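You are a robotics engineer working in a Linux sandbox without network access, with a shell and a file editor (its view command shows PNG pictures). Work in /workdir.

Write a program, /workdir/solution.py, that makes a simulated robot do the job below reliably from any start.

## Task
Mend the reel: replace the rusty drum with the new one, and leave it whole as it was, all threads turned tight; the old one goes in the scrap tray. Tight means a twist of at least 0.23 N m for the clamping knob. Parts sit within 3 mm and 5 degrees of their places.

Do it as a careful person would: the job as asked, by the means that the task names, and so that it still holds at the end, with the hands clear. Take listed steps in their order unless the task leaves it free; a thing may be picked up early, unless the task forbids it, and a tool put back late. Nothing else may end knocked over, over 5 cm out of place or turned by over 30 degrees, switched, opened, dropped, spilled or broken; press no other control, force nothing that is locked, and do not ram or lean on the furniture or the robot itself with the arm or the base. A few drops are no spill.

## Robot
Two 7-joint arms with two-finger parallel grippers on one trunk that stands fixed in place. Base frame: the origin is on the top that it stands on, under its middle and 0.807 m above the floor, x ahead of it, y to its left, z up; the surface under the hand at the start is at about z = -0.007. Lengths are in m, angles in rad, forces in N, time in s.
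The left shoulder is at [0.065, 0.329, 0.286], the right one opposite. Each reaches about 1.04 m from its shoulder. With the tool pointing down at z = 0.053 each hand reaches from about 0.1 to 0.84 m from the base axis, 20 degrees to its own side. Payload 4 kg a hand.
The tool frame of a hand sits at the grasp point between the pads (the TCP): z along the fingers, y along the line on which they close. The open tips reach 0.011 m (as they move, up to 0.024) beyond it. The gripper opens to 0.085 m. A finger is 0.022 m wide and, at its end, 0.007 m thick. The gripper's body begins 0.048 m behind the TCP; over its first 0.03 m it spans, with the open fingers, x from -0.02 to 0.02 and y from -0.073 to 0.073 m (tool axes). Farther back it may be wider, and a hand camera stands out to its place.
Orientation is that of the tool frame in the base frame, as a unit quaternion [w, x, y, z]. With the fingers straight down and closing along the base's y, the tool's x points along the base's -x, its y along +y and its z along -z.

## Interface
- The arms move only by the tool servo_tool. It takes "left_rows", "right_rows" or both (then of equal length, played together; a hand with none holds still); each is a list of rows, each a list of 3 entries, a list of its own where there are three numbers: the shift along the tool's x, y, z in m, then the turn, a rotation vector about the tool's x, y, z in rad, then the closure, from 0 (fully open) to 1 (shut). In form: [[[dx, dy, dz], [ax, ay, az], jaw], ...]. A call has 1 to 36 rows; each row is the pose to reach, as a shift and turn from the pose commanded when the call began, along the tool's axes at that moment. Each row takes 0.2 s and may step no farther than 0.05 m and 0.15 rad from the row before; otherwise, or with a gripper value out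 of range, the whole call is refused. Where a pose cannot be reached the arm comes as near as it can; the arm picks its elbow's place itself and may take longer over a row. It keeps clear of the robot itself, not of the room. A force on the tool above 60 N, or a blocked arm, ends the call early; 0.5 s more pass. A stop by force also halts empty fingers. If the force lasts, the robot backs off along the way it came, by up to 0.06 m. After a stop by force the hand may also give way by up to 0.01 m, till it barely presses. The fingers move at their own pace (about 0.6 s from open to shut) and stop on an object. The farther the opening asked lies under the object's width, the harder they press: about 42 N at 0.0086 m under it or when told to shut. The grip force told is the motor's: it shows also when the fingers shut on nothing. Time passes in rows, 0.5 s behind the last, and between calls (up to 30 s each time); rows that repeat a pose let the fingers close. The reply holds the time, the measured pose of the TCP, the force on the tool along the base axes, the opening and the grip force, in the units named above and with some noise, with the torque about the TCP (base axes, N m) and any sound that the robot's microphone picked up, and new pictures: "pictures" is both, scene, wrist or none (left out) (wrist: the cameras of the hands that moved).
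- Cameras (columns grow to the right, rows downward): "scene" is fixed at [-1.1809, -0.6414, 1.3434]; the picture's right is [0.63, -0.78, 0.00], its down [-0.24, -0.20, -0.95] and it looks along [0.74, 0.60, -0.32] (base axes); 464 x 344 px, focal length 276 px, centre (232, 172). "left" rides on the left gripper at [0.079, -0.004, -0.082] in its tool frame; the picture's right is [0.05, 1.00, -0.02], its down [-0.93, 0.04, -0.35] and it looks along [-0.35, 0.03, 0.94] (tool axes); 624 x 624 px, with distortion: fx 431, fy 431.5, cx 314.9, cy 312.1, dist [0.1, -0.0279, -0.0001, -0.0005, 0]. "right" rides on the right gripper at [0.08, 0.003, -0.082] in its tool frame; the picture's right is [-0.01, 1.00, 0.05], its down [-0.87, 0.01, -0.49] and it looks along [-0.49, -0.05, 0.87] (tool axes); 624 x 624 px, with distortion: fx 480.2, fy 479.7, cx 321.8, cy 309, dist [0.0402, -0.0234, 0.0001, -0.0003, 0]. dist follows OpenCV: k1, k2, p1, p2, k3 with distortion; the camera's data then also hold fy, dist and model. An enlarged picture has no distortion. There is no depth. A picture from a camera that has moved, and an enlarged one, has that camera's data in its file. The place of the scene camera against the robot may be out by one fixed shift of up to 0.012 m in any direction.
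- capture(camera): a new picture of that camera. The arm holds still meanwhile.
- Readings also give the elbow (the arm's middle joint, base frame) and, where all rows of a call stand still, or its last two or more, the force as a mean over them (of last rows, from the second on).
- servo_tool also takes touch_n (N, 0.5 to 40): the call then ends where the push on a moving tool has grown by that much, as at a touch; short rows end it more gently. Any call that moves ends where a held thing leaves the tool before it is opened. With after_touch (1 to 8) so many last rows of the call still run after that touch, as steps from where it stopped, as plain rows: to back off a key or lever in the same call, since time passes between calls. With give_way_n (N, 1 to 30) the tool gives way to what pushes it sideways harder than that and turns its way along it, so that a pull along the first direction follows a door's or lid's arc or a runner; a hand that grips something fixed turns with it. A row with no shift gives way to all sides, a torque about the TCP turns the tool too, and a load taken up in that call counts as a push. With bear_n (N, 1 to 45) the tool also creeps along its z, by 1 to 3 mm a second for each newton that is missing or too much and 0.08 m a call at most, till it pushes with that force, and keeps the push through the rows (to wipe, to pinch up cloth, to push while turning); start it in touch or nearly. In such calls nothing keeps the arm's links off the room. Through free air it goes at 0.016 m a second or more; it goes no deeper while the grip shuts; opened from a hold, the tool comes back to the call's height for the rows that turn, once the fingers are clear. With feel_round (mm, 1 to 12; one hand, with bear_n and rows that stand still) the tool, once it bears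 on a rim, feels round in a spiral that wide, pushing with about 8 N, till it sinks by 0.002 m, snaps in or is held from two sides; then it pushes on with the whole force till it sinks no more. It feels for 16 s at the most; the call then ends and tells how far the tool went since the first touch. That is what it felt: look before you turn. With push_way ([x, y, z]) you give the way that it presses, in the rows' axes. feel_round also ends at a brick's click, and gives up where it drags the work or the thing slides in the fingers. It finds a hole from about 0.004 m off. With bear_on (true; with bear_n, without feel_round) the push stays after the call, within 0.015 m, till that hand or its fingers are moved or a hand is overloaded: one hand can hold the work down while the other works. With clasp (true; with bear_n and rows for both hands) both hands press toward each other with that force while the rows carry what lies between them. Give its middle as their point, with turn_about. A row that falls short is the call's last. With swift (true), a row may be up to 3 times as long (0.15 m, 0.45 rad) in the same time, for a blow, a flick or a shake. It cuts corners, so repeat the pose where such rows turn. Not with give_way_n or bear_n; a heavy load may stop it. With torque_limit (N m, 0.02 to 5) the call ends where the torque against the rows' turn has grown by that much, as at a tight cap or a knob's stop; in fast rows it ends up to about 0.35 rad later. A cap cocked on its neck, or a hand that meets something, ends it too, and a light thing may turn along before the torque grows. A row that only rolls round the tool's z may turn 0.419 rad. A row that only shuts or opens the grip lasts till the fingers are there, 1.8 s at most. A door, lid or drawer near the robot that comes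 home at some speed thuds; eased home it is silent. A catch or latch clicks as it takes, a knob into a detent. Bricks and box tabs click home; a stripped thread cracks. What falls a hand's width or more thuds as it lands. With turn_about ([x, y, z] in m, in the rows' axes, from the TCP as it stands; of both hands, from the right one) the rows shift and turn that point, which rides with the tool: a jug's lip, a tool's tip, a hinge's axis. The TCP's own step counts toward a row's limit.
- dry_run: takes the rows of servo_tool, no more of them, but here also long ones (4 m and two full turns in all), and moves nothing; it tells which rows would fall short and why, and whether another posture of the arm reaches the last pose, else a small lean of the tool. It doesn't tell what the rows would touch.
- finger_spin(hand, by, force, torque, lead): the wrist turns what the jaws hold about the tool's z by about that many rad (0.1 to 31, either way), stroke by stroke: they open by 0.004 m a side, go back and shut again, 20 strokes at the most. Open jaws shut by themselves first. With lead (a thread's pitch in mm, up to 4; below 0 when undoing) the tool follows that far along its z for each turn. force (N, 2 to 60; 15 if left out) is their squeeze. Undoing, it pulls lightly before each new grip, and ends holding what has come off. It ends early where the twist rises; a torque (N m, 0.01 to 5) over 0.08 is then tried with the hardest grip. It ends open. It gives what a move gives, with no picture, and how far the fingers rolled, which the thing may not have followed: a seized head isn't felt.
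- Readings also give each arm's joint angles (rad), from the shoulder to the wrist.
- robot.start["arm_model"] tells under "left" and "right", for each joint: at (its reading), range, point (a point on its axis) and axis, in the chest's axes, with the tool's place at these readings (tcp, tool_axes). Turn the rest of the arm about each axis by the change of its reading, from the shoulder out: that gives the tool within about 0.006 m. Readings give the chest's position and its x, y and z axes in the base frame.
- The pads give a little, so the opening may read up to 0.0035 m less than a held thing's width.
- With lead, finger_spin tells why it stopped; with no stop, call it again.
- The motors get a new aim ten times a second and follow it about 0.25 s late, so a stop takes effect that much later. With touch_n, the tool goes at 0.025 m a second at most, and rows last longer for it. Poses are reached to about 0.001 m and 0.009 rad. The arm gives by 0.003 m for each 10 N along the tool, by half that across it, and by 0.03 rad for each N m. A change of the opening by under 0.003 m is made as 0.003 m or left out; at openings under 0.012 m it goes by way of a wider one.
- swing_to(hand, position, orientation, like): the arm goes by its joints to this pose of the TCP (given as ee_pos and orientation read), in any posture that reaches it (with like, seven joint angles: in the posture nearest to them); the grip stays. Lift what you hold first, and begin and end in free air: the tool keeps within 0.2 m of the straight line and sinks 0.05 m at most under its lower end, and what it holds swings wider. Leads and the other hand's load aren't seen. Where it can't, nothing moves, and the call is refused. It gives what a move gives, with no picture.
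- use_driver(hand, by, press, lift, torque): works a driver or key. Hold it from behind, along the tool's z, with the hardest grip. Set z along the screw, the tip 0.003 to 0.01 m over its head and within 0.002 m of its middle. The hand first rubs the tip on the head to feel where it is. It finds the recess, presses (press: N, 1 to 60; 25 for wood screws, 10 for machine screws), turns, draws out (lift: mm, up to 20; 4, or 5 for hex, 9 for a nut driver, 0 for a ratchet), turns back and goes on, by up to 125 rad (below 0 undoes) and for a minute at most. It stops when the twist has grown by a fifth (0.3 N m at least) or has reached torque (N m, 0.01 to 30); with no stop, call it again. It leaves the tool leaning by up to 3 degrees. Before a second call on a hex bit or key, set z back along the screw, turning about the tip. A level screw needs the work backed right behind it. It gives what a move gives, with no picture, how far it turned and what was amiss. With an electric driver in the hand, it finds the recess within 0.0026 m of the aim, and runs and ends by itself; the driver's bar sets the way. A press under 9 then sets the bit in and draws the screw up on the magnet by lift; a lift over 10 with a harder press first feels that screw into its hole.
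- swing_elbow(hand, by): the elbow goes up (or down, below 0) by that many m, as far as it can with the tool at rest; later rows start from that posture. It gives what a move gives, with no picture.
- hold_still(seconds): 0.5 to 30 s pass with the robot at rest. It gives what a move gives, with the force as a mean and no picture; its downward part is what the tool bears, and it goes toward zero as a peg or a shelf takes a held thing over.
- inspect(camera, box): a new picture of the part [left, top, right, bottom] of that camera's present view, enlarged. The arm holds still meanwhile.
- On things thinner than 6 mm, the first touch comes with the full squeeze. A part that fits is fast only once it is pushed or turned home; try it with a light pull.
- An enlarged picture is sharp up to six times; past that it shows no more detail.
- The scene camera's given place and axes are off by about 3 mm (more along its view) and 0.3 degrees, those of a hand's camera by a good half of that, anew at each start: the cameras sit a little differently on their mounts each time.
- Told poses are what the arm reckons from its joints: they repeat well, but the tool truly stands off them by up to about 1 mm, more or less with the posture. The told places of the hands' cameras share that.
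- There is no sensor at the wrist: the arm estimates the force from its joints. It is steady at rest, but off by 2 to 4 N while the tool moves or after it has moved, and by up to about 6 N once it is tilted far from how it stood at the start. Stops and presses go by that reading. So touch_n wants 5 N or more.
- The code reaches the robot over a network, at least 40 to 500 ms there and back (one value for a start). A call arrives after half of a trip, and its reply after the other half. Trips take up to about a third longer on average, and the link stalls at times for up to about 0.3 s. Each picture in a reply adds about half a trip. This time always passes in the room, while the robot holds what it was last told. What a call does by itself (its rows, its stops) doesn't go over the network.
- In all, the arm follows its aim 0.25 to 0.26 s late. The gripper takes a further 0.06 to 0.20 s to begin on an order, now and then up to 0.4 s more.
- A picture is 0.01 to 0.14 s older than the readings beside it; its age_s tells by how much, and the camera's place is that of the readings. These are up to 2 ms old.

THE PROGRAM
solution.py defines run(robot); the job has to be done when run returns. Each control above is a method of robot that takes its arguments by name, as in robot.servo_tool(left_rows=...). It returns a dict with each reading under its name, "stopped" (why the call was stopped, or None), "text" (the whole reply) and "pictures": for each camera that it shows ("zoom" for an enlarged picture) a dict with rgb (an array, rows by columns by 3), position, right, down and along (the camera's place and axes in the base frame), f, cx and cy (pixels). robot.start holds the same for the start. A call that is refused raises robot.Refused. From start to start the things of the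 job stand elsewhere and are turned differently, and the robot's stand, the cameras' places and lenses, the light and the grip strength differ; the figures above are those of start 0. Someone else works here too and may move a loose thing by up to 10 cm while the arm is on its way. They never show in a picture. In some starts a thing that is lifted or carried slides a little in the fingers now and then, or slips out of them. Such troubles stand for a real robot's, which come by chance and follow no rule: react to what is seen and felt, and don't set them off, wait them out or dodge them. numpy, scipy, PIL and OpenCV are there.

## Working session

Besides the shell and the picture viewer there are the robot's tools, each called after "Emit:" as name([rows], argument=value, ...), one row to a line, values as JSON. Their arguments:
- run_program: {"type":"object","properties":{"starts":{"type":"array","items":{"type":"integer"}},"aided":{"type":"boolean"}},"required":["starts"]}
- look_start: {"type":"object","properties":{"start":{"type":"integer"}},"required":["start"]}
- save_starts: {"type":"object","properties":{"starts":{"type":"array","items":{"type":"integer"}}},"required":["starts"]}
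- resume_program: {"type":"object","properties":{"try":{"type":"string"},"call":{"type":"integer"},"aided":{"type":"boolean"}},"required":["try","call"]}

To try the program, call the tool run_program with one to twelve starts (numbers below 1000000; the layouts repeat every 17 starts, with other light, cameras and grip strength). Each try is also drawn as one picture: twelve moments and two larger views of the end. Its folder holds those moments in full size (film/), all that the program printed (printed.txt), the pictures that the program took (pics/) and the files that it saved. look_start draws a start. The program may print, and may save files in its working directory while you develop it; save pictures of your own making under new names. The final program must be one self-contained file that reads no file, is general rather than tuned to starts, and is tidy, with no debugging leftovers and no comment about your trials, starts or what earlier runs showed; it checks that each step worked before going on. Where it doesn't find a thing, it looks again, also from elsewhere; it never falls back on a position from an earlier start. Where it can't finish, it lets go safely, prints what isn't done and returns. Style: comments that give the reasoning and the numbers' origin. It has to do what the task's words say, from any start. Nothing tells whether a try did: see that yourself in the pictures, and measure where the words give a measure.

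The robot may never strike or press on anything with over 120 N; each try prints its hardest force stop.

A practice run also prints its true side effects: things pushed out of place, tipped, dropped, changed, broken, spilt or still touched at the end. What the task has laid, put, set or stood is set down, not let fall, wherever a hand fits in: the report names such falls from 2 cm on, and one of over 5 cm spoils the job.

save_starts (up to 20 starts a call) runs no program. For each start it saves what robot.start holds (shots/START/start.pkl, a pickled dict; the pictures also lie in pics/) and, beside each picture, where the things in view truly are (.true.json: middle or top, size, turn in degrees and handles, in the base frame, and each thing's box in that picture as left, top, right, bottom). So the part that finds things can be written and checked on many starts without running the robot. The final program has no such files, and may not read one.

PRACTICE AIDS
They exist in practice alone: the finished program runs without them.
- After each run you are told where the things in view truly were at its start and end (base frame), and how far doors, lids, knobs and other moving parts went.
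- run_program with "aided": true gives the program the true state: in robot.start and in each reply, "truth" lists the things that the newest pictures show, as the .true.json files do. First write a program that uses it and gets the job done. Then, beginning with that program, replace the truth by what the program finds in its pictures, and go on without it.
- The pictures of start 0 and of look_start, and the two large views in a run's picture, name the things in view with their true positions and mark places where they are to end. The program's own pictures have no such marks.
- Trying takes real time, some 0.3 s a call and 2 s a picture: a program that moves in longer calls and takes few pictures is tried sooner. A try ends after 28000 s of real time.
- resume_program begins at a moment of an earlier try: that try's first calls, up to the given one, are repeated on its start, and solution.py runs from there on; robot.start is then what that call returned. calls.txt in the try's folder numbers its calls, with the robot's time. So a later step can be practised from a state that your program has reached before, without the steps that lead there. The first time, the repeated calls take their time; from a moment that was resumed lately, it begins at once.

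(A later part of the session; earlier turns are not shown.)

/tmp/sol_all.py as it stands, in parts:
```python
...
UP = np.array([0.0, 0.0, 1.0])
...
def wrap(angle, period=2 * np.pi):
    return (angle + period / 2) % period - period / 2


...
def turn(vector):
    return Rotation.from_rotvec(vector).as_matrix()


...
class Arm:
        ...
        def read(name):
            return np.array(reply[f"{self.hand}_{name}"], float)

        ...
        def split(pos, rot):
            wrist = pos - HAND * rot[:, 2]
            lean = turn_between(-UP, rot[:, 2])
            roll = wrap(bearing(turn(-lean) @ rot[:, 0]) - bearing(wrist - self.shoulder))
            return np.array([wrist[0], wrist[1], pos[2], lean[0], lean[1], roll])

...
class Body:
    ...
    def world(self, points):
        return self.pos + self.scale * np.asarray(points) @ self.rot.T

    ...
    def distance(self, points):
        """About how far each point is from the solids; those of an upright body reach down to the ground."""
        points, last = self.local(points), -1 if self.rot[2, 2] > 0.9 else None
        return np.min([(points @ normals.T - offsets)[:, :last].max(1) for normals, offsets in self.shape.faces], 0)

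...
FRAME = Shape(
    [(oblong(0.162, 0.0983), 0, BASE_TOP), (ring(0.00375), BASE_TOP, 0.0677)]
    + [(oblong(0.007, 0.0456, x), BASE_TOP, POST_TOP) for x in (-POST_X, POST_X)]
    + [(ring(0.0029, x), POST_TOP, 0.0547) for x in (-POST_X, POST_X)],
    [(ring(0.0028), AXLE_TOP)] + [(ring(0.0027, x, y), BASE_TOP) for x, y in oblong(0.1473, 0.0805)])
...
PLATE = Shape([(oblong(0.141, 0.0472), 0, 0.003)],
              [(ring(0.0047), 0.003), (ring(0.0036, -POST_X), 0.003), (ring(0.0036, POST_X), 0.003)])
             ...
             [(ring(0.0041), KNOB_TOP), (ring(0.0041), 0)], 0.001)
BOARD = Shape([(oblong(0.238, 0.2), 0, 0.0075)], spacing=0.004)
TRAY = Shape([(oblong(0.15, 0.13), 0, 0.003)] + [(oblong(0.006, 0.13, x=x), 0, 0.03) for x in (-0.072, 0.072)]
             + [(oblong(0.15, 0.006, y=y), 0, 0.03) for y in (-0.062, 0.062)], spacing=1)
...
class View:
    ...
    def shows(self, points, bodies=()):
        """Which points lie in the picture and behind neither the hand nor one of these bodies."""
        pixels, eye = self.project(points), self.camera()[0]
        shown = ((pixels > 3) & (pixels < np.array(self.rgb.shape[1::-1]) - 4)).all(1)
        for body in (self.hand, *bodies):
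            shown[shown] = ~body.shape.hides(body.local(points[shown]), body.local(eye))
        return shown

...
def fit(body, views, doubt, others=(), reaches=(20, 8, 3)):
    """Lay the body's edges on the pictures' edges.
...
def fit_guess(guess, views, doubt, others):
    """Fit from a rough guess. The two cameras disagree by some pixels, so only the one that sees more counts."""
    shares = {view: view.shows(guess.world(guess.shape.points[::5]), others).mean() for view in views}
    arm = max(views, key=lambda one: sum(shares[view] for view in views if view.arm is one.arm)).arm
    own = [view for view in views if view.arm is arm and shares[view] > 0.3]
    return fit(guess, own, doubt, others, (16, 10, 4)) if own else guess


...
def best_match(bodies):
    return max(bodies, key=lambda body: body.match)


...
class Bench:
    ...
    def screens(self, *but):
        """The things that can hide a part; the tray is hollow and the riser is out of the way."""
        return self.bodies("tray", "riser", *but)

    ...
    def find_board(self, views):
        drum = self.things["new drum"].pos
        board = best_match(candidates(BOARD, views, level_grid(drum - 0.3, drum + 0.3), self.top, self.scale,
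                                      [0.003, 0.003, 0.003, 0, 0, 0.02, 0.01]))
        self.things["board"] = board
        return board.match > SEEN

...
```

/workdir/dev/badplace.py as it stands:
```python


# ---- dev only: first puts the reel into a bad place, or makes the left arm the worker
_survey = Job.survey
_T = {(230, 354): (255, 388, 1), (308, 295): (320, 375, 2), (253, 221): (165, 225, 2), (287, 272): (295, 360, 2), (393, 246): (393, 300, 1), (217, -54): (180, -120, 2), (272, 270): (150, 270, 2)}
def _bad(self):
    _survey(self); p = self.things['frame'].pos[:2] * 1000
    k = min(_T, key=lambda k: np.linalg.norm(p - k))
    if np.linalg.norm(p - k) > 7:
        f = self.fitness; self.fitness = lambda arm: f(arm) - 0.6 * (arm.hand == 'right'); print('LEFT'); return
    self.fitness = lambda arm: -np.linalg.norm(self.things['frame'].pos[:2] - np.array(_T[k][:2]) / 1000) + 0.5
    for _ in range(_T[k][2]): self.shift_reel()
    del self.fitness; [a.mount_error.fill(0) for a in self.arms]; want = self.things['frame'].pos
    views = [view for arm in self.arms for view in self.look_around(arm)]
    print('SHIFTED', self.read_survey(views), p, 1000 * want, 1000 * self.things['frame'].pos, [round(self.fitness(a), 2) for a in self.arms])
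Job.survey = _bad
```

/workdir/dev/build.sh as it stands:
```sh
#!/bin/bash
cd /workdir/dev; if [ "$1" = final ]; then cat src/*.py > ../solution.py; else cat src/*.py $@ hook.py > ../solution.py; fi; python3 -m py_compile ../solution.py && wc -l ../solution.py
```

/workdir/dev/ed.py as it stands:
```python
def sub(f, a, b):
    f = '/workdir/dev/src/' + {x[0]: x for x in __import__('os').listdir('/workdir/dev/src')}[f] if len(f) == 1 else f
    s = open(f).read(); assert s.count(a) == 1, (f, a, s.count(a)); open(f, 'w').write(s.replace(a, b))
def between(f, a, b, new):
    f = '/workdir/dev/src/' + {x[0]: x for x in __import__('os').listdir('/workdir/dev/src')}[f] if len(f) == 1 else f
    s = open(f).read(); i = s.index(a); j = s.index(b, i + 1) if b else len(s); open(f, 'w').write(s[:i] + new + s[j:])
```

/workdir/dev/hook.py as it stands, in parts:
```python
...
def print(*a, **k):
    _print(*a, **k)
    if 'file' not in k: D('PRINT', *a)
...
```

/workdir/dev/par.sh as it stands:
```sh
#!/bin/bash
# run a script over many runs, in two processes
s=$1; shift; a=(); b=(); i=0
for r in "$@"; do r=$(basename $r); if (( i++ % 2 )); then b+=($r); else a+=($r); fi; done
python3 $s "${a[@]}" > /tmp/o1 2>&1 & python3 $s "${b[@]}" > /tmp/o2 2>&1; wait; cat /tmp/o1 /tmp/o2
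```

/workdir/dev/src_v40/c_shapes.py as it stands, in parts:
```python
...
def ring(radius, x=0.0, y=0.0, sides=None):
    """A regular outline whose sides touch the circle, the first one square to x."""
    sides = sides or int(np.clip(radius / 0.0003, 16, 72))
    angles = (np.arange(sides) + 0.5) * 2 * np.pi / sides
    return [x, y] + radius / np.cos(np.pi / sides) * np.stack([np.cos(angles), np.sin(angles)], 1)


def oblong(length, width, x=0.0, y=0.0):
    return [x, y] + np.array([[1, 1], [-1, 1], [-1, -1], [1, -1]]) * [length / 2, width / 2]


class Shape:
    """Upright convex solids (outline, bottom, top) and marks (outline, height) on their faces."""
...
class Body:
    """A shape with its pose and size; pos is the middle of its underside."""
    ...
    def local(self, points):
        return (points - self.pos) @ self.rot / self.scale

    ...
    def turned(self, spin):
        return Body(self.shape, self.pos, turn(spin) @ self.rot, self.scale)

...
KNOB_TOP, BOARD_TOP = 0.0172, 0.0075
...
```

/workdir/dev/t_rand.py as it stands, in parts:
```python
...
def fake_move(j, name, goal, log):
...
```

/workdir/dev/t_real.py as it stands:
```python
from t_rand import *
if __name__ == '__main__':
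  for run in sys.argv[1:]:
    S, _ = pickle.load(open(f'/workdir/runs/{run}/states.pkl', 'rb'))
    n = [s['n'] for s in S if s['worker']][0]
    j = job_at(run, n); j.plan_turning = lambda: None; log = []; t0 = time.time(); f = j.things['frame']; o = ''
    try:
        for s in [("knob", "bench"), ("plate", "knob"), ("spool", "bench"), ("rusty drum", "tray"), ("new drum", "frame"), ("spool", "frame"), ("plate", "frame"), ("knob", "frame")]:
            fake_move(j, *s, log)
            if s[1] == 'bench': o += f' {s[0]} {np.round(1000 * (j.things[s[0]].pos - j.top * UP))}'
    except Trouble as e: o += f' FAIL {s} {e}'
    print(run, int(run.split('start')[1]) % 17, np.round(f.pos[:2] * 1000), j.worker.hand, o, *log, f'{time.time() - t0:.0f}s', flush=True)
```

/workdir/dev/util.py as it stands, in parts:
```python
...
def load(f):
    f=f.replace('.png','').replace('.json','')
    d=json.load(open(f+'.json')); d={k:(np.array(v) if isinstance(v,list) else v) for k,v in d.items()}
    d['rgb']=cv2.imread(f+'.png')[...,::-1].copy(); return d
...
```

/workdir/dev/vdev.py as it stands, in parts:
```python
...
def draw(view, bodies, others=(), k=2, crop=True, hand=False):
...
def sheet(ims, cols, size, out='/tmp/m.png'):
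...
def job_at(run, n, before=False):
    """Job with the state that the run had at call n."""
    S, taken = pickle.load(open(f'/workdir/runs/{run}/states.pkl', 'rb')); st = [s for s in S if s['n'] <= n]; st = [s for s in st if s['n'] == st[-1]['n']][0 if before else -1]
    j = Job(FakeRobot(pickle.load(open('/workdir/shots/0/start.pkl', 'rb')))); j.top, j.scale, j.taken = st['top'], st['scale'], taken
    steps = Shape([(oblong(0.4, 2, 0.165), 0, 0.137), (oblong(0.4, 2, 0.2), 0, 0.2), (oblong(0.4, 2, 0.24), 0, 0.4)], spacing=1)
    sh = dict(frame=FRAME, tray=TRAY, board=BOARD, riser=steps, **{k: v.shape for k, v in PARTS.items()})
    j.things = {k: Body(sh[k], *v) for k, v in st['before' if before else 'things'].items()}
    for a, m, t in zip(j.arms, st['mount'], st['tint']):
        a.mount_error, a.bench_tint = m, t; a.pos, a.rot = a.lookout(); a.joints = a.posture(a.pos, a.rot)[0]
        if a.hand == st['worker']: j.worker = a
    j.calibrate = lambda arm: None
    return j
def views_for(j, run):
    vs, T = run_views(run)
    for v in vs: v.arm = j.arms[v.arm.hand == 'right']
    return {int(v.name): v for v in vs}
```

View /tmp/m.png

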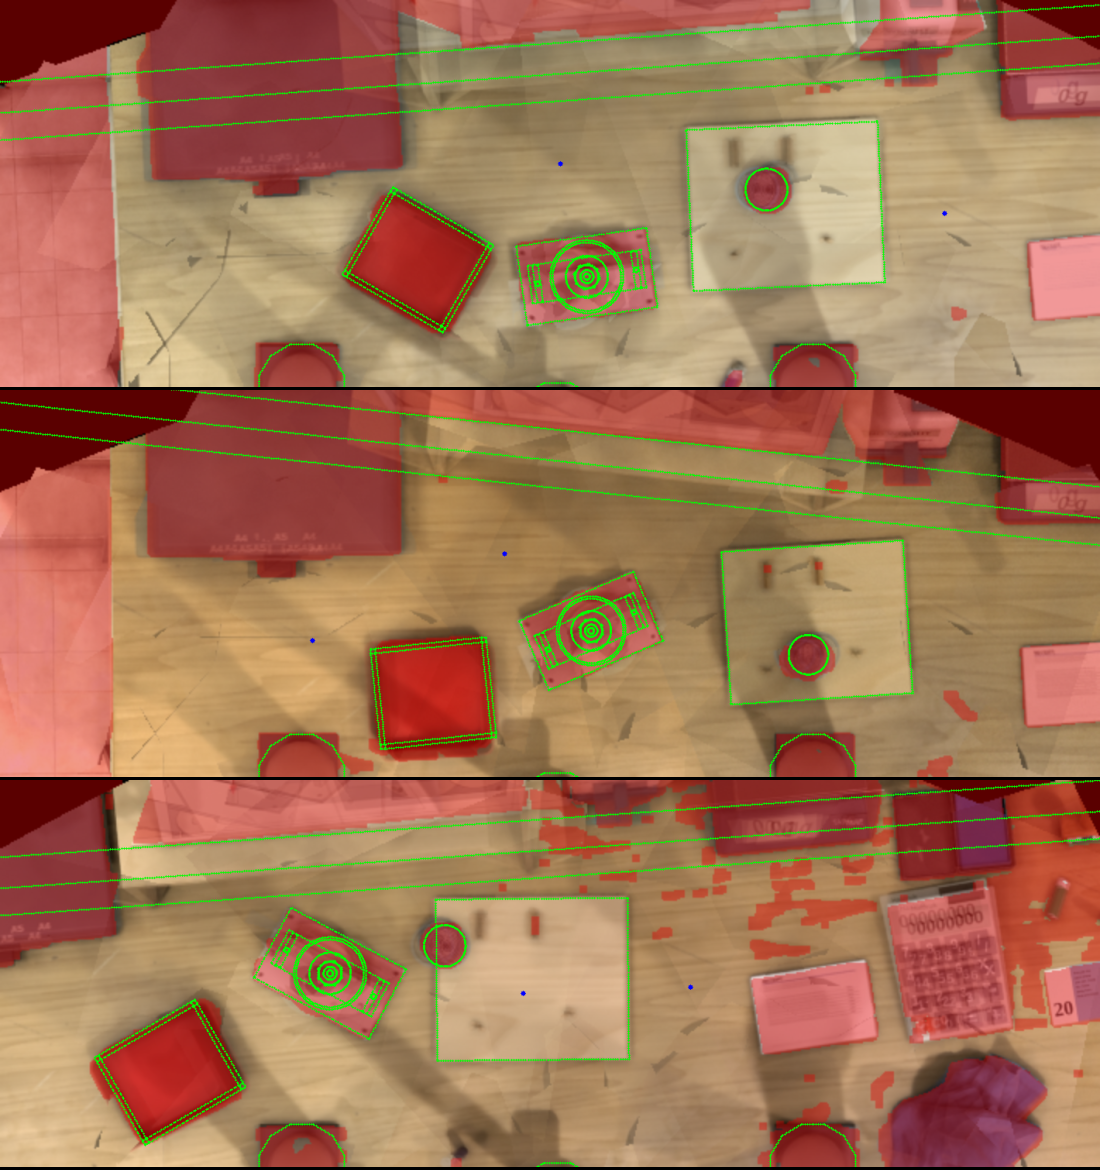

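```bash
cd /workdir/dev && python3 - <<'E'
exec(open('vdev.py').read())
import re
ims = []
for run in ('031_start78', '031_start77', '031_start76'):
    j = job_at(run, 50); vs = views_for(j, run); t = open(f'/workdir/runs/{run}/dbg.txt').read()
    n = int(re.findall(r'\[(\d+) t=\d+\]   fit new drum', t)[0]); ims.append(vs[n].picture['rgb'][..., ::-1])
    b = j.things['board']; v = max(list(vs.values())[:10], key=lambda v: v.shows(b.world(BOARD.points)).mean()); ims.append(draw(v, [b]))
sheet(ims[::2] + ims[1::2], 3, 480)
E
```

```text
(no output)
```

View /tmp/m.png

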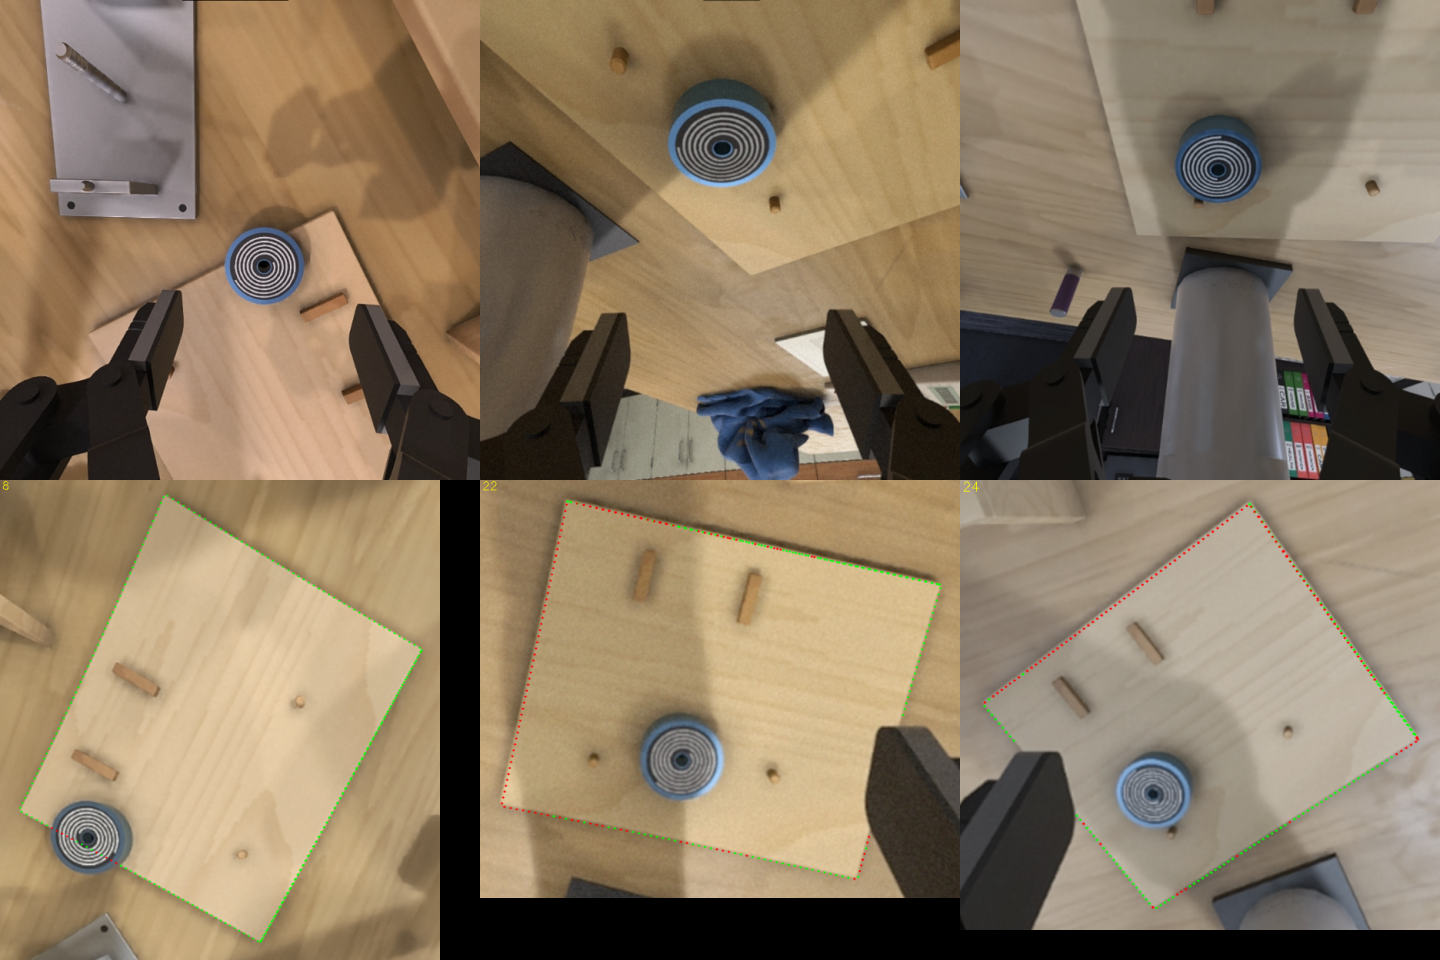

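```bash
cd /workdir/dev && sed -n 1,118p src/c_shapes.py && cat > t_peg.py <<'E'
from vdev import *
np.set_printoptions(precision=1)
for run in sys.argv[1:]:
    j = job_at(run, 50); vs = list(views_for(j, run).values())[:10]; b = j.things['board']
    if b.rot[0, 1] < 0: b = b.turned(np.pi * UP)   # y away from the robot
    o = []
    for kind, x, y in (('r', -0.063, 0.069), ('r', 0.004, 0.069), ('p', -0.069, -0.059), ('p', 0.049, -0.044)):
        sh = Shape([(oblong(0.008, 0.03) if kind == 'r' else ring(0.003), 0, 0.008)], spacing=0.001)
        f = fit(Body(sh, b.world([x, y, BOARD_TOP]), b.rot, b.scale), vs, [0.004, 0.004, 0], j.screens('board'), (8, 5, 3))
        o.append(f'{1000 * b.local(f.pos)[:2]} {f.match:.2f}')
    print(run, f'{np.degrees(b.yaw):.0f} {b.scale:.3f} {j.scale:.3f}', *o)
E
timeout 500 ./par.sh t_peg.py ../runs/031_* ../runs/032_* | cut -c1-200
```

```text
# ---------------------------------------------------------------- shapes

def ring(radius, x=0.0, y=0.0, sides=None):
    """A regular outline whose sides touch the circle, the first one square to x."""
    sides = sides or int(np.clip(radius / 0.0003, 16, 72))
    angles = (np.arange(sides) + 0.5) * 2 * np.pi / sides
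    return [x, y] + radius / np.cos(np.pi / sides) * np.stack([np.cos(angles), np.sin(angles)], 1)


def oblong(length, width, x=0.0, y=0.0):
    return [x, y] + np.array([[1, 1], [-1, 1], [-1, -1], [1, -1]]) * [length / 2, width / 2]


class Shape:
    """Upright convex solids (outline, bottom, top) and marks (outline, height) on their faces."""

    def __init__(self, solids, marks=(), spacing=0.002):
        self.solids, self.marks, self.faces = solids, marks, []
        edges = []

        def edge(start, end, *sides):
            count = max(1, round(np.linalg.norm(end - start) / spacing))
            along = (end - start) / np.linalg.norm(end - start)
            edges.extend([start + (end - start) * (i + 0.5) / count, along, *(sides or (UP, -UP))]
                         for i in range(count))

        for outline, bottom, top in solids:
            sides = np.roll(outline, -1, 0) - outline
            normals = np.c_[sides[:, 1], -sides[:, 0], 0 * sides[:, 0]] / np.hypot(*sides.T)[:, None]
            self.faces.append((np.r_[normals, [UP, -UP]], np.r_[(normals[:, :2] * outline).sum(1), top, -bottom]))
            for i, corner in enumerate(outline):
                edge(np.r_[corner, bottom], np.r_[corner, top], normals[i - 1], normals[i])
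        rims = [(outline, height) for outline, *heights in solids for height in heights]
        for outline, height in rims + list(marks):
            for start, end in zip(outline, np.roll(outline, -1, 0)):
                edge(np.r_[start, height], np.r_[end, height])
        self.points, self.tangents, self.one_side, self.other_side = np.array(edges).transpose(1, 0, 2)

    def outlined(self, eye):
        """Which edge points draw a line: all rims, but upright edges only on the silhouette."""
        rays = eye - self.points
        return (rays * self.one_side).sum(1) * (rays * self.other_side).sum(1) < 0

    def hides(self, points, eye):
        """Which points have a solid between them and the eye, by clipping the rays face by face."""
        hidden = np.zeros(len(points), bool)
        for normals, offsets in self.faces:
            room = offsets - 0.0001 - points @ normals.T
            rate = (eye - points) @ normals.T + 1e-12
            enter = np.where(rate < 0, room / rate, 0).max(1)
            hidden |= np.maximum(enter, 0) < np.where(rate > 0, room / rate, 1).min(1)
        return hidden


class Body:
    """A shape with its pose and size; pos is the middle of its underside."""

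    def __init__(self, shape, pos, rot, scale=1.0):
        self.shape, self.pos, self.rot, self.scale = shape, np.array(pos, float), rot, scale
        self.match, self.evidence, self.mount_change = 0.0, 0.0, np.zeros(6)

    @property
    def yaw(self):
        return bearing(self.rot[:, 0])

    @property
    def tilt(self):
        return np.arccos(np.clip(self.rot[2, 2], -1, 1))

    def world(self, points):
        return self.pos + self.scale * np.asarray(points) @ self.rot.T

    def local(self, points):
        return (points - self.pos) @ self.rot / self.scale

    def distance(self, points):
        """About how far each point is from the solids; those of an upright body reach down to the ground."""
        points, last = self.local(points), -1 if self.rot[2, 2] > 0.9 else None
        return np.min([(points @ normals.T - offsets)[:, :last].max(1) for normals, offsets in self.shape.faces], 0)

    def carried(self, before, after):
        """This body where it ends if it rides along with another."""
        spin = after.rot @ before.rot.T
        return Body(self.shape, after.pos + spin @ (self.pos - before.pos), spin @ self.rot, self.scale)

    def shifted(self, shift):
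        return Body(self.shape, self.pos + shift, self.rot, self.scale)

    def turned(self, spin):
        return Body(self.shape, self.pos, turn(spin) @ self.rot, self.scale)

    def changed(self, change):
        """This body shifted, turned and grown by seven numbers."""
        return Body(self.shape, self.pos + change[:3], turn(change[3:6]) @ self.rot, self.scale + change[6])


def joined(base, *others):
    """Upright bodies as one, in the axes of the first."""
    def placed(body, outline, *heights):
        points = base.local(body.world(np.c_[outline, np.zeros(len(outline))]))
        return points[:, :2], *(points[:, 2].mean() + heights)

    return Body(Shape([placed(body, *solid) for body in (base, *others) for solid in body.shape.solids],
                      [placed(body, *mark) for body in (base, *others) for mark in body.shape.marks]),
                base.pos, base.rot, base.scale)


def toppled(knob, angle):
    """An upright knob tipped by this angle over each of its eight flats, on the same spot."""
    for flat in range(8):
        body = knob.turned(angle * level(knob.yaw + flat * EIGHTH))
        points = body.world(body.shape.points)
        body.pos += knob.pos - np.r_[points[:, :2].mean(0), points[:, 2].min()]
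        yield body


031_start70 -76 0.997 0.993 [-61.8  63.7] 0.51 [ 5.  63.1] 0.58 [-66.4 -57.3] 0.58 [ 47.8 -43.4] 0.64
031_start72 -108 1.017 1.014 [-62.1  63.7] 0.54 [ 4.6 64.1] 0.56 [-67.2 -57.6] 0.63 [ 47.4 -43.4] 0.67
031_start74 -114 1.007 1.000 [-63.1  61.7] 0.46 [ 3.5 65.2] 0.46 [-67.9 -58.7] 0.53 [ 46.9 -44.2] 0.44
031_start76 -78 0.996 0.998 [-62.2  67.9] 0.52 [ 5.  67.9] 0.54 [-67.1 -56.7] 0.60 [ 48.5 -42.3] 0.65
031_start78 -89 1.040 1.037 [-62.5  64. ] 0.55 [ 3.9 64.1] 0.54 [-67.5 -56.8] 0.63 [ 46.9 -42.4] 0.64
031_start80 -105 0.996 1.000 [-61.3  67.7] 0.46 [ 5.8 65.5] 0.49 [-66.5 -56.6] 0.59 [ 48.8 -42.2] 0.60
032_start82 -58 1.033 1.022 [-64.8  61.2] 0.45 [ 1.8 61.3] 0.39 [-69.8 -61.9] 0.55 [ 44.6 -47.4] 0.61
032_start84 -96 0.974 0.970 [-60.5  65.6] 0.49 [ 6.2 65.9] 0.52 [-65.3 -55.3] 0.63 [ 48.7 -41.1] 0.68
032_start86 -105 1.001 0.993 [-63.5  62.5] 0.45 [ 3.4 62.1] 0.50 [-69.4 -58.8] 0.52 [ 44.8 -45.5] 0.64
031_start71 -94 0.994 0.992 [-63.2  64.4] 0.52 [ 4.1 65.9] 0.57 [-67.4 -57.3] 0.64 [ 47.1 -42.4] 0.69
031_start73 -85 0.980 0.979 [-62.4  66.4] 0.47 [ 4.6 66.3] 0.55 [-67.4 -57.3] 0.58 [ 47.9 -43.6] 0.60
031_start75 -96 1.024 1.021 [-63.   63.3] 0.54 [ 3.8 63.5] 0.56 [-68.  -57.8] 0.69 [ 46.8 -43.7] 0.76
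031_start77 -86 0.986 0.990 [-62.9  67.3] 0.47 [ 4.3 67.1] 0.49 [-67.8 -56.5] 0.67 [ 47.2 -42.5] 0.74
031_start79 -83 0.989 0.983 [-62.8  66.3] 0.49 [ 4.4 64.6] 0.53 [-67.3 -57. ] 0.67 [ 47.2 -42.9] 0.70
031_start81 -89 0.989 0.987 [-62.   67.6] 0.50 [ 5.  67.5] 0.54 [-66.6 -56.4] 0.67 [ 48.  -41.7] 0.71
032_start83 -87 1.039 1.048 [-62.7  66. ] 0.50 [ 4.6 66.3] 0.51 [-67.6 -56.5] 0.65 [ 47.8 -42.2] 0.68
032_start85 -89 1.042 1.027 [-60.7  62.8] 0.46 [ 5.1 63.2] 0.48 [-65.6 -58.9] 0.58 [ 47.1 -45.4] 0.47
032_start88 -94 0.992 0.994 [-65.4  61.1] 0.44 [ 1.5 63.1] 0.44 [-70.3 -61.2] 0.49 [ 45.2 -46. ] 0.59
```

```bash
cd /workdir/dev && cat > t_peg2.py <<'E'
from vdev import *
import re
np.set_printoptions(precision=1)
data = []
for run in ('031_start78', '031_start77', '031_start76', '031_start75'):
    t = open(f'/workdir/runs/{run}/dbg.txt').read(); n = int(re.findall(r'\[(\d+) t=\d+\]   fit new drum', t)[0])
    j = job_at(run, n); V = views_for(j, run); vs = list(V.values())[5:10] + [V[n]] * 2; b = j.things['board']
    if b.rot[0, 1] < 0: b = b.turned(np.pi * UP)
    data.append((j, vs, b))
kind = sys.argv[1]; R = []
for dims in (itertools.product((0.006, 0.007, 0.008), (0.024, 0.026, 0.028), (0.005, 0.007, 0.009, 0.011)) if kind == 'r' else itertools.product((0.0022, 0.0026, 0.003), (0.006, 0.008, 0.01, 0.012, 0.014, 0.016))):
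    sh = Shape([(oblong(*dims[:2]) if kind == 'r' else ring(dims[0]), 0, dims[-1])], spacing=0.001)
    R.append((np.mean([fit(Body(sh, b.world([x, y, BOARD_TOP]), b.rot, b.scale), vs, [0.002, 0.002, 0.001], j.screens('board'), (5, 3)).match for j, vs, b in data for x, y in (((-0.0625, 0.065), (0.0044, 0.065)) if kind == 'r' else ((-0.0673, -0.0572), (0.0474, -0.0428)))]), dims))
print(*sorted(R, reverse=True)[:6], sep='\n')
E
timeout 500 ./par.sh t_peg2.py r p | cut -c1-200; sed -n 205,241p src/d_view.py
```

```text
(np.float64(0.6203837295955641), (0.007, 0.028, 0.005))
(np.float64(0.6046670094448223), (0.008, 0.028, 0.005))
(np.float64(0.5974200095246394), (0.007, 0.028, 0.007))
(np.float64(0.5800971981438868), (0.006, 0.028, 0.007))
(np.float64(0.5490443301833499), (0.008, 0.028, 0.007))
(np.float64(0.5462656298947499), (0.006, 0.028, 0.005))
(np.float64(0.6995037704676552), (0.003, 0.008))
(np.float64(0.6956109083875004), (0.003, 0.01))
(np.float64(0.6243599982235728), (0.003, 0.006))
(np.float64(0.6086386779373794), (0.003, 0.012))
(np.float64(0.6016448234100495), (0.0026, 0.01))
(np.float64(0.5670068824110044), (0.0026, 0.008))
    for _ in range(count):
        cell = np.unravel_index(best.argmax(), best.shape)
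        places.append((best[cell], grid[cell], yaws[best_yaw[cell]]))
        best[np.linalg.norm(grid - grid[cell], axis=2) < 0.02] = -np.inf
    return places


def fit_guess(guess, views, doubt, others):
    """Fit from a rough guess. The two cameras disagree by some pixels, so only the one that sees more counts."""
    shares = {view: view.shows(guess.world(guess.shape.points[::5]), others).mean() for view in views}
    arm = max(views, key=lambda one: sum(shares[view] for view in views if view.arm is one.arm)).arm
    own = [view for view in views if view.arm is arm and shares[view] > 0.3]
    return fit(guess, own, doubt, others, (16, 10, 4)) if own else guess


def candidates(shape, views, grid, height, scale, doubt, others=()):
    """Fits of a shape, from the places where the top of its first solid lies best on edges."""
    outline, _, top = shape.solids[0]
    rim = Shape([], [(outline * scale, 0)], spacing=CELL / 2)
    field = edge_field(views, grid, height + top * scale, others)
    yaws = np.radians(np.arange(0, 180, 2.5)) if len(outline) == 4 else [0.0]
    for _, place, yaw in best_places(field, grid, rim.points, -np.exp(2j * bearing(rim.tangents.T)), yaws, 4):
        yield fit_guess(Body(shape, place + height * UP, turn(yaw * UP), scale), views, doubt, others)


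def fallen_knobs(views, grid, height, scale, doubt, others):
    """Fits of the knob at the dark spots of its size: on its foot, its foot's rim, its side and its top."""
    patch = level_grid((-0.022, -0.022), (0.023, 0.023)).reshape(-1, 3)
    weights = np.where(np.linalg.norm(patch, axis=1) < 0.014, 2.5, -1)
    places = best_places(tint_field(views, grid, height + 0.012, dark, others), grid, patch, weights, [0.0], 3)
    for (_, place, _), yaw, angle in itertools.product(places, (0, EIGHTH / 2), (0, 0.68, QUARTER, np.pi)):
        for guess in toppled(Body(KNOB, place + height * UP, turn(yaw * UP), scale), angle):
            yield fit_guess(guess, views, doubt, others)


def best_match(bodies):
    return max(bodies, key=lambda body: body.match)
```

```bash
cd /workdir/dev && python3 - <<'E'
from ed import *
sub('c', '''BOARD = Shape([(oblong(0.238, 0.2), 0, 0.0075)], spacing=0.004)
''', '''BOARD = Shape([(oblong(0.238, 0.2), 0, BOARD_TOP)], spacing=0.004)
# The two rails and the two pegs on the board.
PEGS = Shape([(oblong(0.007, 0.028, x, 0.065), BOARD_TOP, 0.013) for x in (-0.0625, 0.0044)]
             + [(ring(0.003, x, y), BOARD_TOP, 0.0165) for x, y in ((-0.0673, -0.0572), (0.0474, -0.0428))])
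''')
sub('e', '''        self.things["board"] = board
''', '''        pegs = [Body(PEGS, board.pos, board.rot @ turn(yaw * UP), board.scale) for yaw in (0, np.pi)]
        self.things["pegs"] = best_match(fit_guess(guess, views, [0.002, 0.002], self.screens()) for guess in pegs)
        self.things["board"] = board
''')
sub('vdev.py', "sh = dict(frame=FRAME,", "sh = dict(pegs=PEGS, frame=FRAME,")
sub('vdev.py', "    for a, m, t in zip(j.arms, st['mount']", """    if 'pegs' not in j.things and 'board' in j.things:
        b = j.things['board']; j.things['pegs'] = Body(PEGS, b.pos, b.rot, b.scale).turned(np.pi * UP * (b.rot[0, 1] < 0))
    for a, m, t in zip(j.arms, st['mount']""")
E
cat > t_peg3.py <<'E'
from vdev import *
for run in sys.argv[1:]:
    j = job_at(run, 50); vs = list(views_for(j, run).values())[:10]; p = j.things.pop('pegs'); j.things.pop('board'); [a.mount_error.fill(0) for a in j.arms]
    j.find_board(vs); q = j.things['pegs']; b = j.things['board']
    print(run, f'{np.degrees(wrap(q.yaw - p.yaw)):.0f} {q.match:.2f}', f"{fit_guess(q.turned(np.pi * UP), vs, [0.002, 0.002], j.screens('pegs', 'board')).match:.2f}", np.round(1000 * (q.pos - p.pos)), end=' | ')
E
timeout 280 ./par.sh t_peg3.py ../runs/031_* ../runs/032_*; echo; timeout 280 ./par.sh t_real.py ../runs/030_* ../runs/031_* ../runs/032_* ../runs/040_* | cut -c1-170
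```

```text
031_start70 0 0.43 0.02 [-0. -0. -8.] | 031_start72 0 0.55 0.01 [-1.  0. -4.] | 031_start74 0 0.43 0.02 [-1.  0.  1.] | 031_start76 0 0.52 0.02 [-0. -0.  1.] | 031_start78 -0 0.55 0.01 [-1. -1. -2.] | 031_start80 0 0.38 0.01 [-1. -1.  3.] | 032_start82 -0 0.38 0.01 [-1.  1. -7.] | 032_start84 0 0.44 0.03 [-1. -1. -3.] | 032_start86 0 0.38 0.01 [ 1. -0. -1.] | 031_start71 -0 0.58 0.02 [-0.  0.  3.] | 031_start73 0 0.52 0.01 [-0. -0. -5.] | 031_start75 0 0.54 0.03 [-1.  0.  0.] | 031_start77 -0 0.47 0.03 [-1. -0. -3.] | 031_start79 -0 0.52 0.01 [-0. -0. -3.] | 031_start81 -0 0.56 0.01 [-0.  0.  0.] | 032_start83 0 0.51 0.01 [-0. -0. -0.] | 032_start85 -0 0.51 0.02 [-1. -0. -7.] | 032_start88 -0 0.39 0.01 [-1. -1. -5.] | 
030_start51 0 [186.  56.] right  knob [324. 116.   0.] spool [340. -28.   0.] E0.99 new drum>frame:r-0.35 5s
030_start56 5 [318. -40.] right  knob [172. -68.   0.] spool [364.  92.   0.] E1.00 new drum>frame:r-0.2 spool>frame:r-0.2 6s
030_start58 7 [273. 270.] right  knob [388. 172.   0.] spool [244. 116.   0.] E0.93 rusty drum>tray:l-0.35 5s
030_start61 10 [309. 296.] right  knob [ 308. -164.    0.] spool [292.  52.   8.] E1.00 rusty drum>tray:r0.5 5s
030_start64 13 [287. 272.] right  knob [340. 132.   0.] spool [172. 140.   0.] E0.99 rusty drum>tray:l-0.2 spool>frame:r0.2 6s
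031_start70 2 [199. -31.] right  knob [340.  20.   0.] spool [ 316. -140.    0.] E1.00 4s
031_start72 4 [202.  10.] right  knob [332.  84.   0.] spool [356. -76.   0.] E1.00 new drum>frame:r-0.35 5s
031_start74 6 [263. -73.] right  knob [188.  60.   0.] spool [348.  44.   0.] E1.00 new drum>frame:r-0.35 5s
031_start76 8 [179. -29.] right  knob [324. -68.   0.] spool [300.  60.   0.] E1.00 new drum>frame:r-0.35 4s
031_start78 10 [310. 293.] right  knob [300.  20.   8.] spool [ 292. -172.    0.] E0.99 rusty drum>tray:r0.5 5s
031_start80 12 [250. -54.] right  knob [348.  60.   0.] spool [172.  84.   0.] E0.89 new drum>frame:r-0.2 5s
032_start82 14 [231. 351.] right  knob [364. 276.   0.] spool [404. 148.   0.] knob>bench:r0.2 E1.00 plate>knob:r0.2 spool>bench:r0.2 rusty drum>tray:l-0.5 new drum>frame
032_start84 16 [254. 221.] right  knob [364. 228.   0.] spool [ 324. -228.    0.] E1.00 rusty drum>tray:r0.35 5s
032_start86 1 [218. -54.] right  knob [364. -20.   0.] spool [316.  76.   0.] E1.00 4s
040_start101 16 [193. 189.] right  knob [340. 220.   0.] spool [132. -44.   0.] E1.00 rusty drum>tray:r0.35 5s
040_start99 14 [256. 334.] right  knob [388. 260.   0.] spool [ 372. -116.    0.] E1.00 rusty drum>tray:l-0.35 5s
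030_start52 1 [217. -54.] right  knob [364. -84.   0.] spool [308.  76.   0.] E1.00 4s
030_start57 6 [263. -73.] right  knob [180.  52.   0.] spool [348.  44.   0.] E1.00 new drum>frame:r-0.35 5s
030_start59 8 [179. -31.] right  knob [324. -68.   0.] spool [300.  60.   0.] E1.00 new drum>frame:r-0.35 5s
030_start63 12 [250. -54.] right  knob [356.  52.   0.] spool [164.  76.   0.] E0.63 new drum>frame:r-0.2 5s
030_start65 14 [232. 354.] right  knob [372. 268.   0.] spool [404. 124.   0.] knob>bench:r0.2 E1.00 plate>knob:r0.2 spool>bench:r0.2 rusty drum>tray:l-0.5 new drum>frame
031_start71 3 [393. 246.] right  knob [260. 316.   0.] spool [252. 164.   0.] E1.00 rusty drum>tray:l-0.2 4s
031_start73 5 [319. -40.] right  knob [172. -68.   0.] spool [356. 276.   0.] E1.00 new drum>frame:r-0.2 5s
031_start75 7 [273. 270.] right  knob [388. 172.   0.] spool [220. 116.   0.] E0.88 rusty drum>tray:l-0.35 4s
031_start77 9 [249. -44.] right  knob [348.  68.   0.] spool [236. 316.   0.] E0.91 rusty drum>tray:r-0.2 new drum>frame:r-0.35 5s
031_start79 11 [225. -21.] right  knob [ 292. -164.    0.] spool [356.  52.   0.] E1.00 new drum>frame:r-0.5 4s
031_start81 13 [287. 271.] right  knob [340. 132.   0.] spool [172. 140.   0.] E0.99 rusty drum>tray:l-0.2 spool>frame:r0.2 6s
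032_start83 15 [202. -38.] right  knob [348.  -4.   0.] spool [ 284. -500.    0.] E0.92 new drum>frame:r-0.35 4s
032_start85 0 [183.  55.] right  knob [332.  36.   0.] spool [332. 180.   0.] E0.62 new drum>frame:r-0.35 4s
032_start88 3 [392. 247.] right  knob [244. 268.   0.] spool [204. 140.   0.] E1.00 rusty drum>tray:l-0.2 5s
040_start98 13 [328. 322.] left  knob [124.  76.   0.] spool [ 196. -340.    0.] E0.55 plate>frame:l-0.2 knob>frame:l-0.2 7s
```

```bash
cd /workdir/dev && cat > t_real2.py <<'E'
from t_rand import *
rng = np.random.default_rng(len(sys.argv[1]) + int(sys.argv[1][-2:]))
for run in sys.argv[1:]:
    S, _ = pickle.load(open(f'/workdir/runs/{run}/states.pkl', 'rb')); n = [s['n'] for s in S if s['worker']][0]; o = ''
    for rep in range(int(os.environ.get('REP', 4))):
        j = job_at(run, n); j.plan_turning = lambda: None; log = []; b = j.things['board']
        while True:
            p = b.world([rng.uniform(-0.1, 0.1), rng.uniform(-0.08, 0.08), BOARD_TOP])
            if j.things['pegs'].distance(p[None])[0] > 0.028: break
        j.things['new drum'].pos = p
        try:
            for s in [("knob", "bench"), ("plate", "knob"), ("spool", "bench"), ("rusty drum", "tray"), ("new drum", "frame"), ("spool", "frame"), ("plate", "frame"), ("knob", "frame")]:
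                fake_move(j, *s, log)
            o += ' ok' + ''.join(f'({x})' for x in log if '>bench' in x and x[:4] in ('plat', 'new ', 'rust'))
        except Trouble as e: o += f' FAIL {s[0]} {e} {np.round(p * 1000)}'
    print(run, int(run.split('start')[1]) % 17, o, flush=True)
E
REP=5 timeout 575 ./par.sh t_real2.py ../runs/030_* ../runs/031_* ../runs/032_* | cut -c1-250; cat /tmp/o1 /tmp/o2 | wc -l
```

```text
030_start51 0  ok ok ok ok ok
030_start56 5  ok ok ok ok ok
030_start58 7  ok ok ok ok ok
030_start61 10  ok ok ok ok ok
030_start64 13  ok ok ok ok ok
031_start70 2  ok ok ok ok ok
031_start72 4  ok ok ok ok ok
031_start74 6  ok ok ok ok ok
031_start76 8  ok ok ok ok ok
031_start78 10  ok ok ok ok ok
031_start80 12  ok ok ok ok ok
032_start82 14  ok ok ok ok ok
032_start84 16  ok ok ok ok ok
032_start86 1  ok ok ok ok ok
030_start52 1  ok ok ok ok ok
030_start57 6  ok ok ok ok ok
030_start59 8  ok ok ok ok ok
030_start63 12  ok ok ok ok ok
030_start65 14  ok ok ok ok ok
031_start71 3  ok ok ok ok ok
031_start73 5  ok ok ok ok ok
031_start75 7  ok ok ok ok ok
031_start77 9  ok(new drum>bench:l-0.5) ok ok ok ok
031_start79 11  ok ok ok ok ok
031_start81 13  ok ok ok ok ok
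032_start83 15  ok ok ok ok ok
032_start85 0  ok ok ok ok ok
032_start88 3  ok ok ok ok ok
28
```

```bash
cd /workdir/dev && sed "s/f = self.fitness; self.fitness = lambda arm: f(arm) - 0.6 \* (arm.hand == 'right'); print('LEFT'); return/g = self.grips_at; self.grips_at = lambda a, n, goal, t: [(-1, 0)] if goal == 'knob' else g(a, n, goal, t); print('PLATE ON BENCH'); return/" badplace.py > badplace2.py && grep -c "PLATE ON" badplace2.py && ./build.sh badplace2.py
```

```text
1
1793 ../solution.py
```

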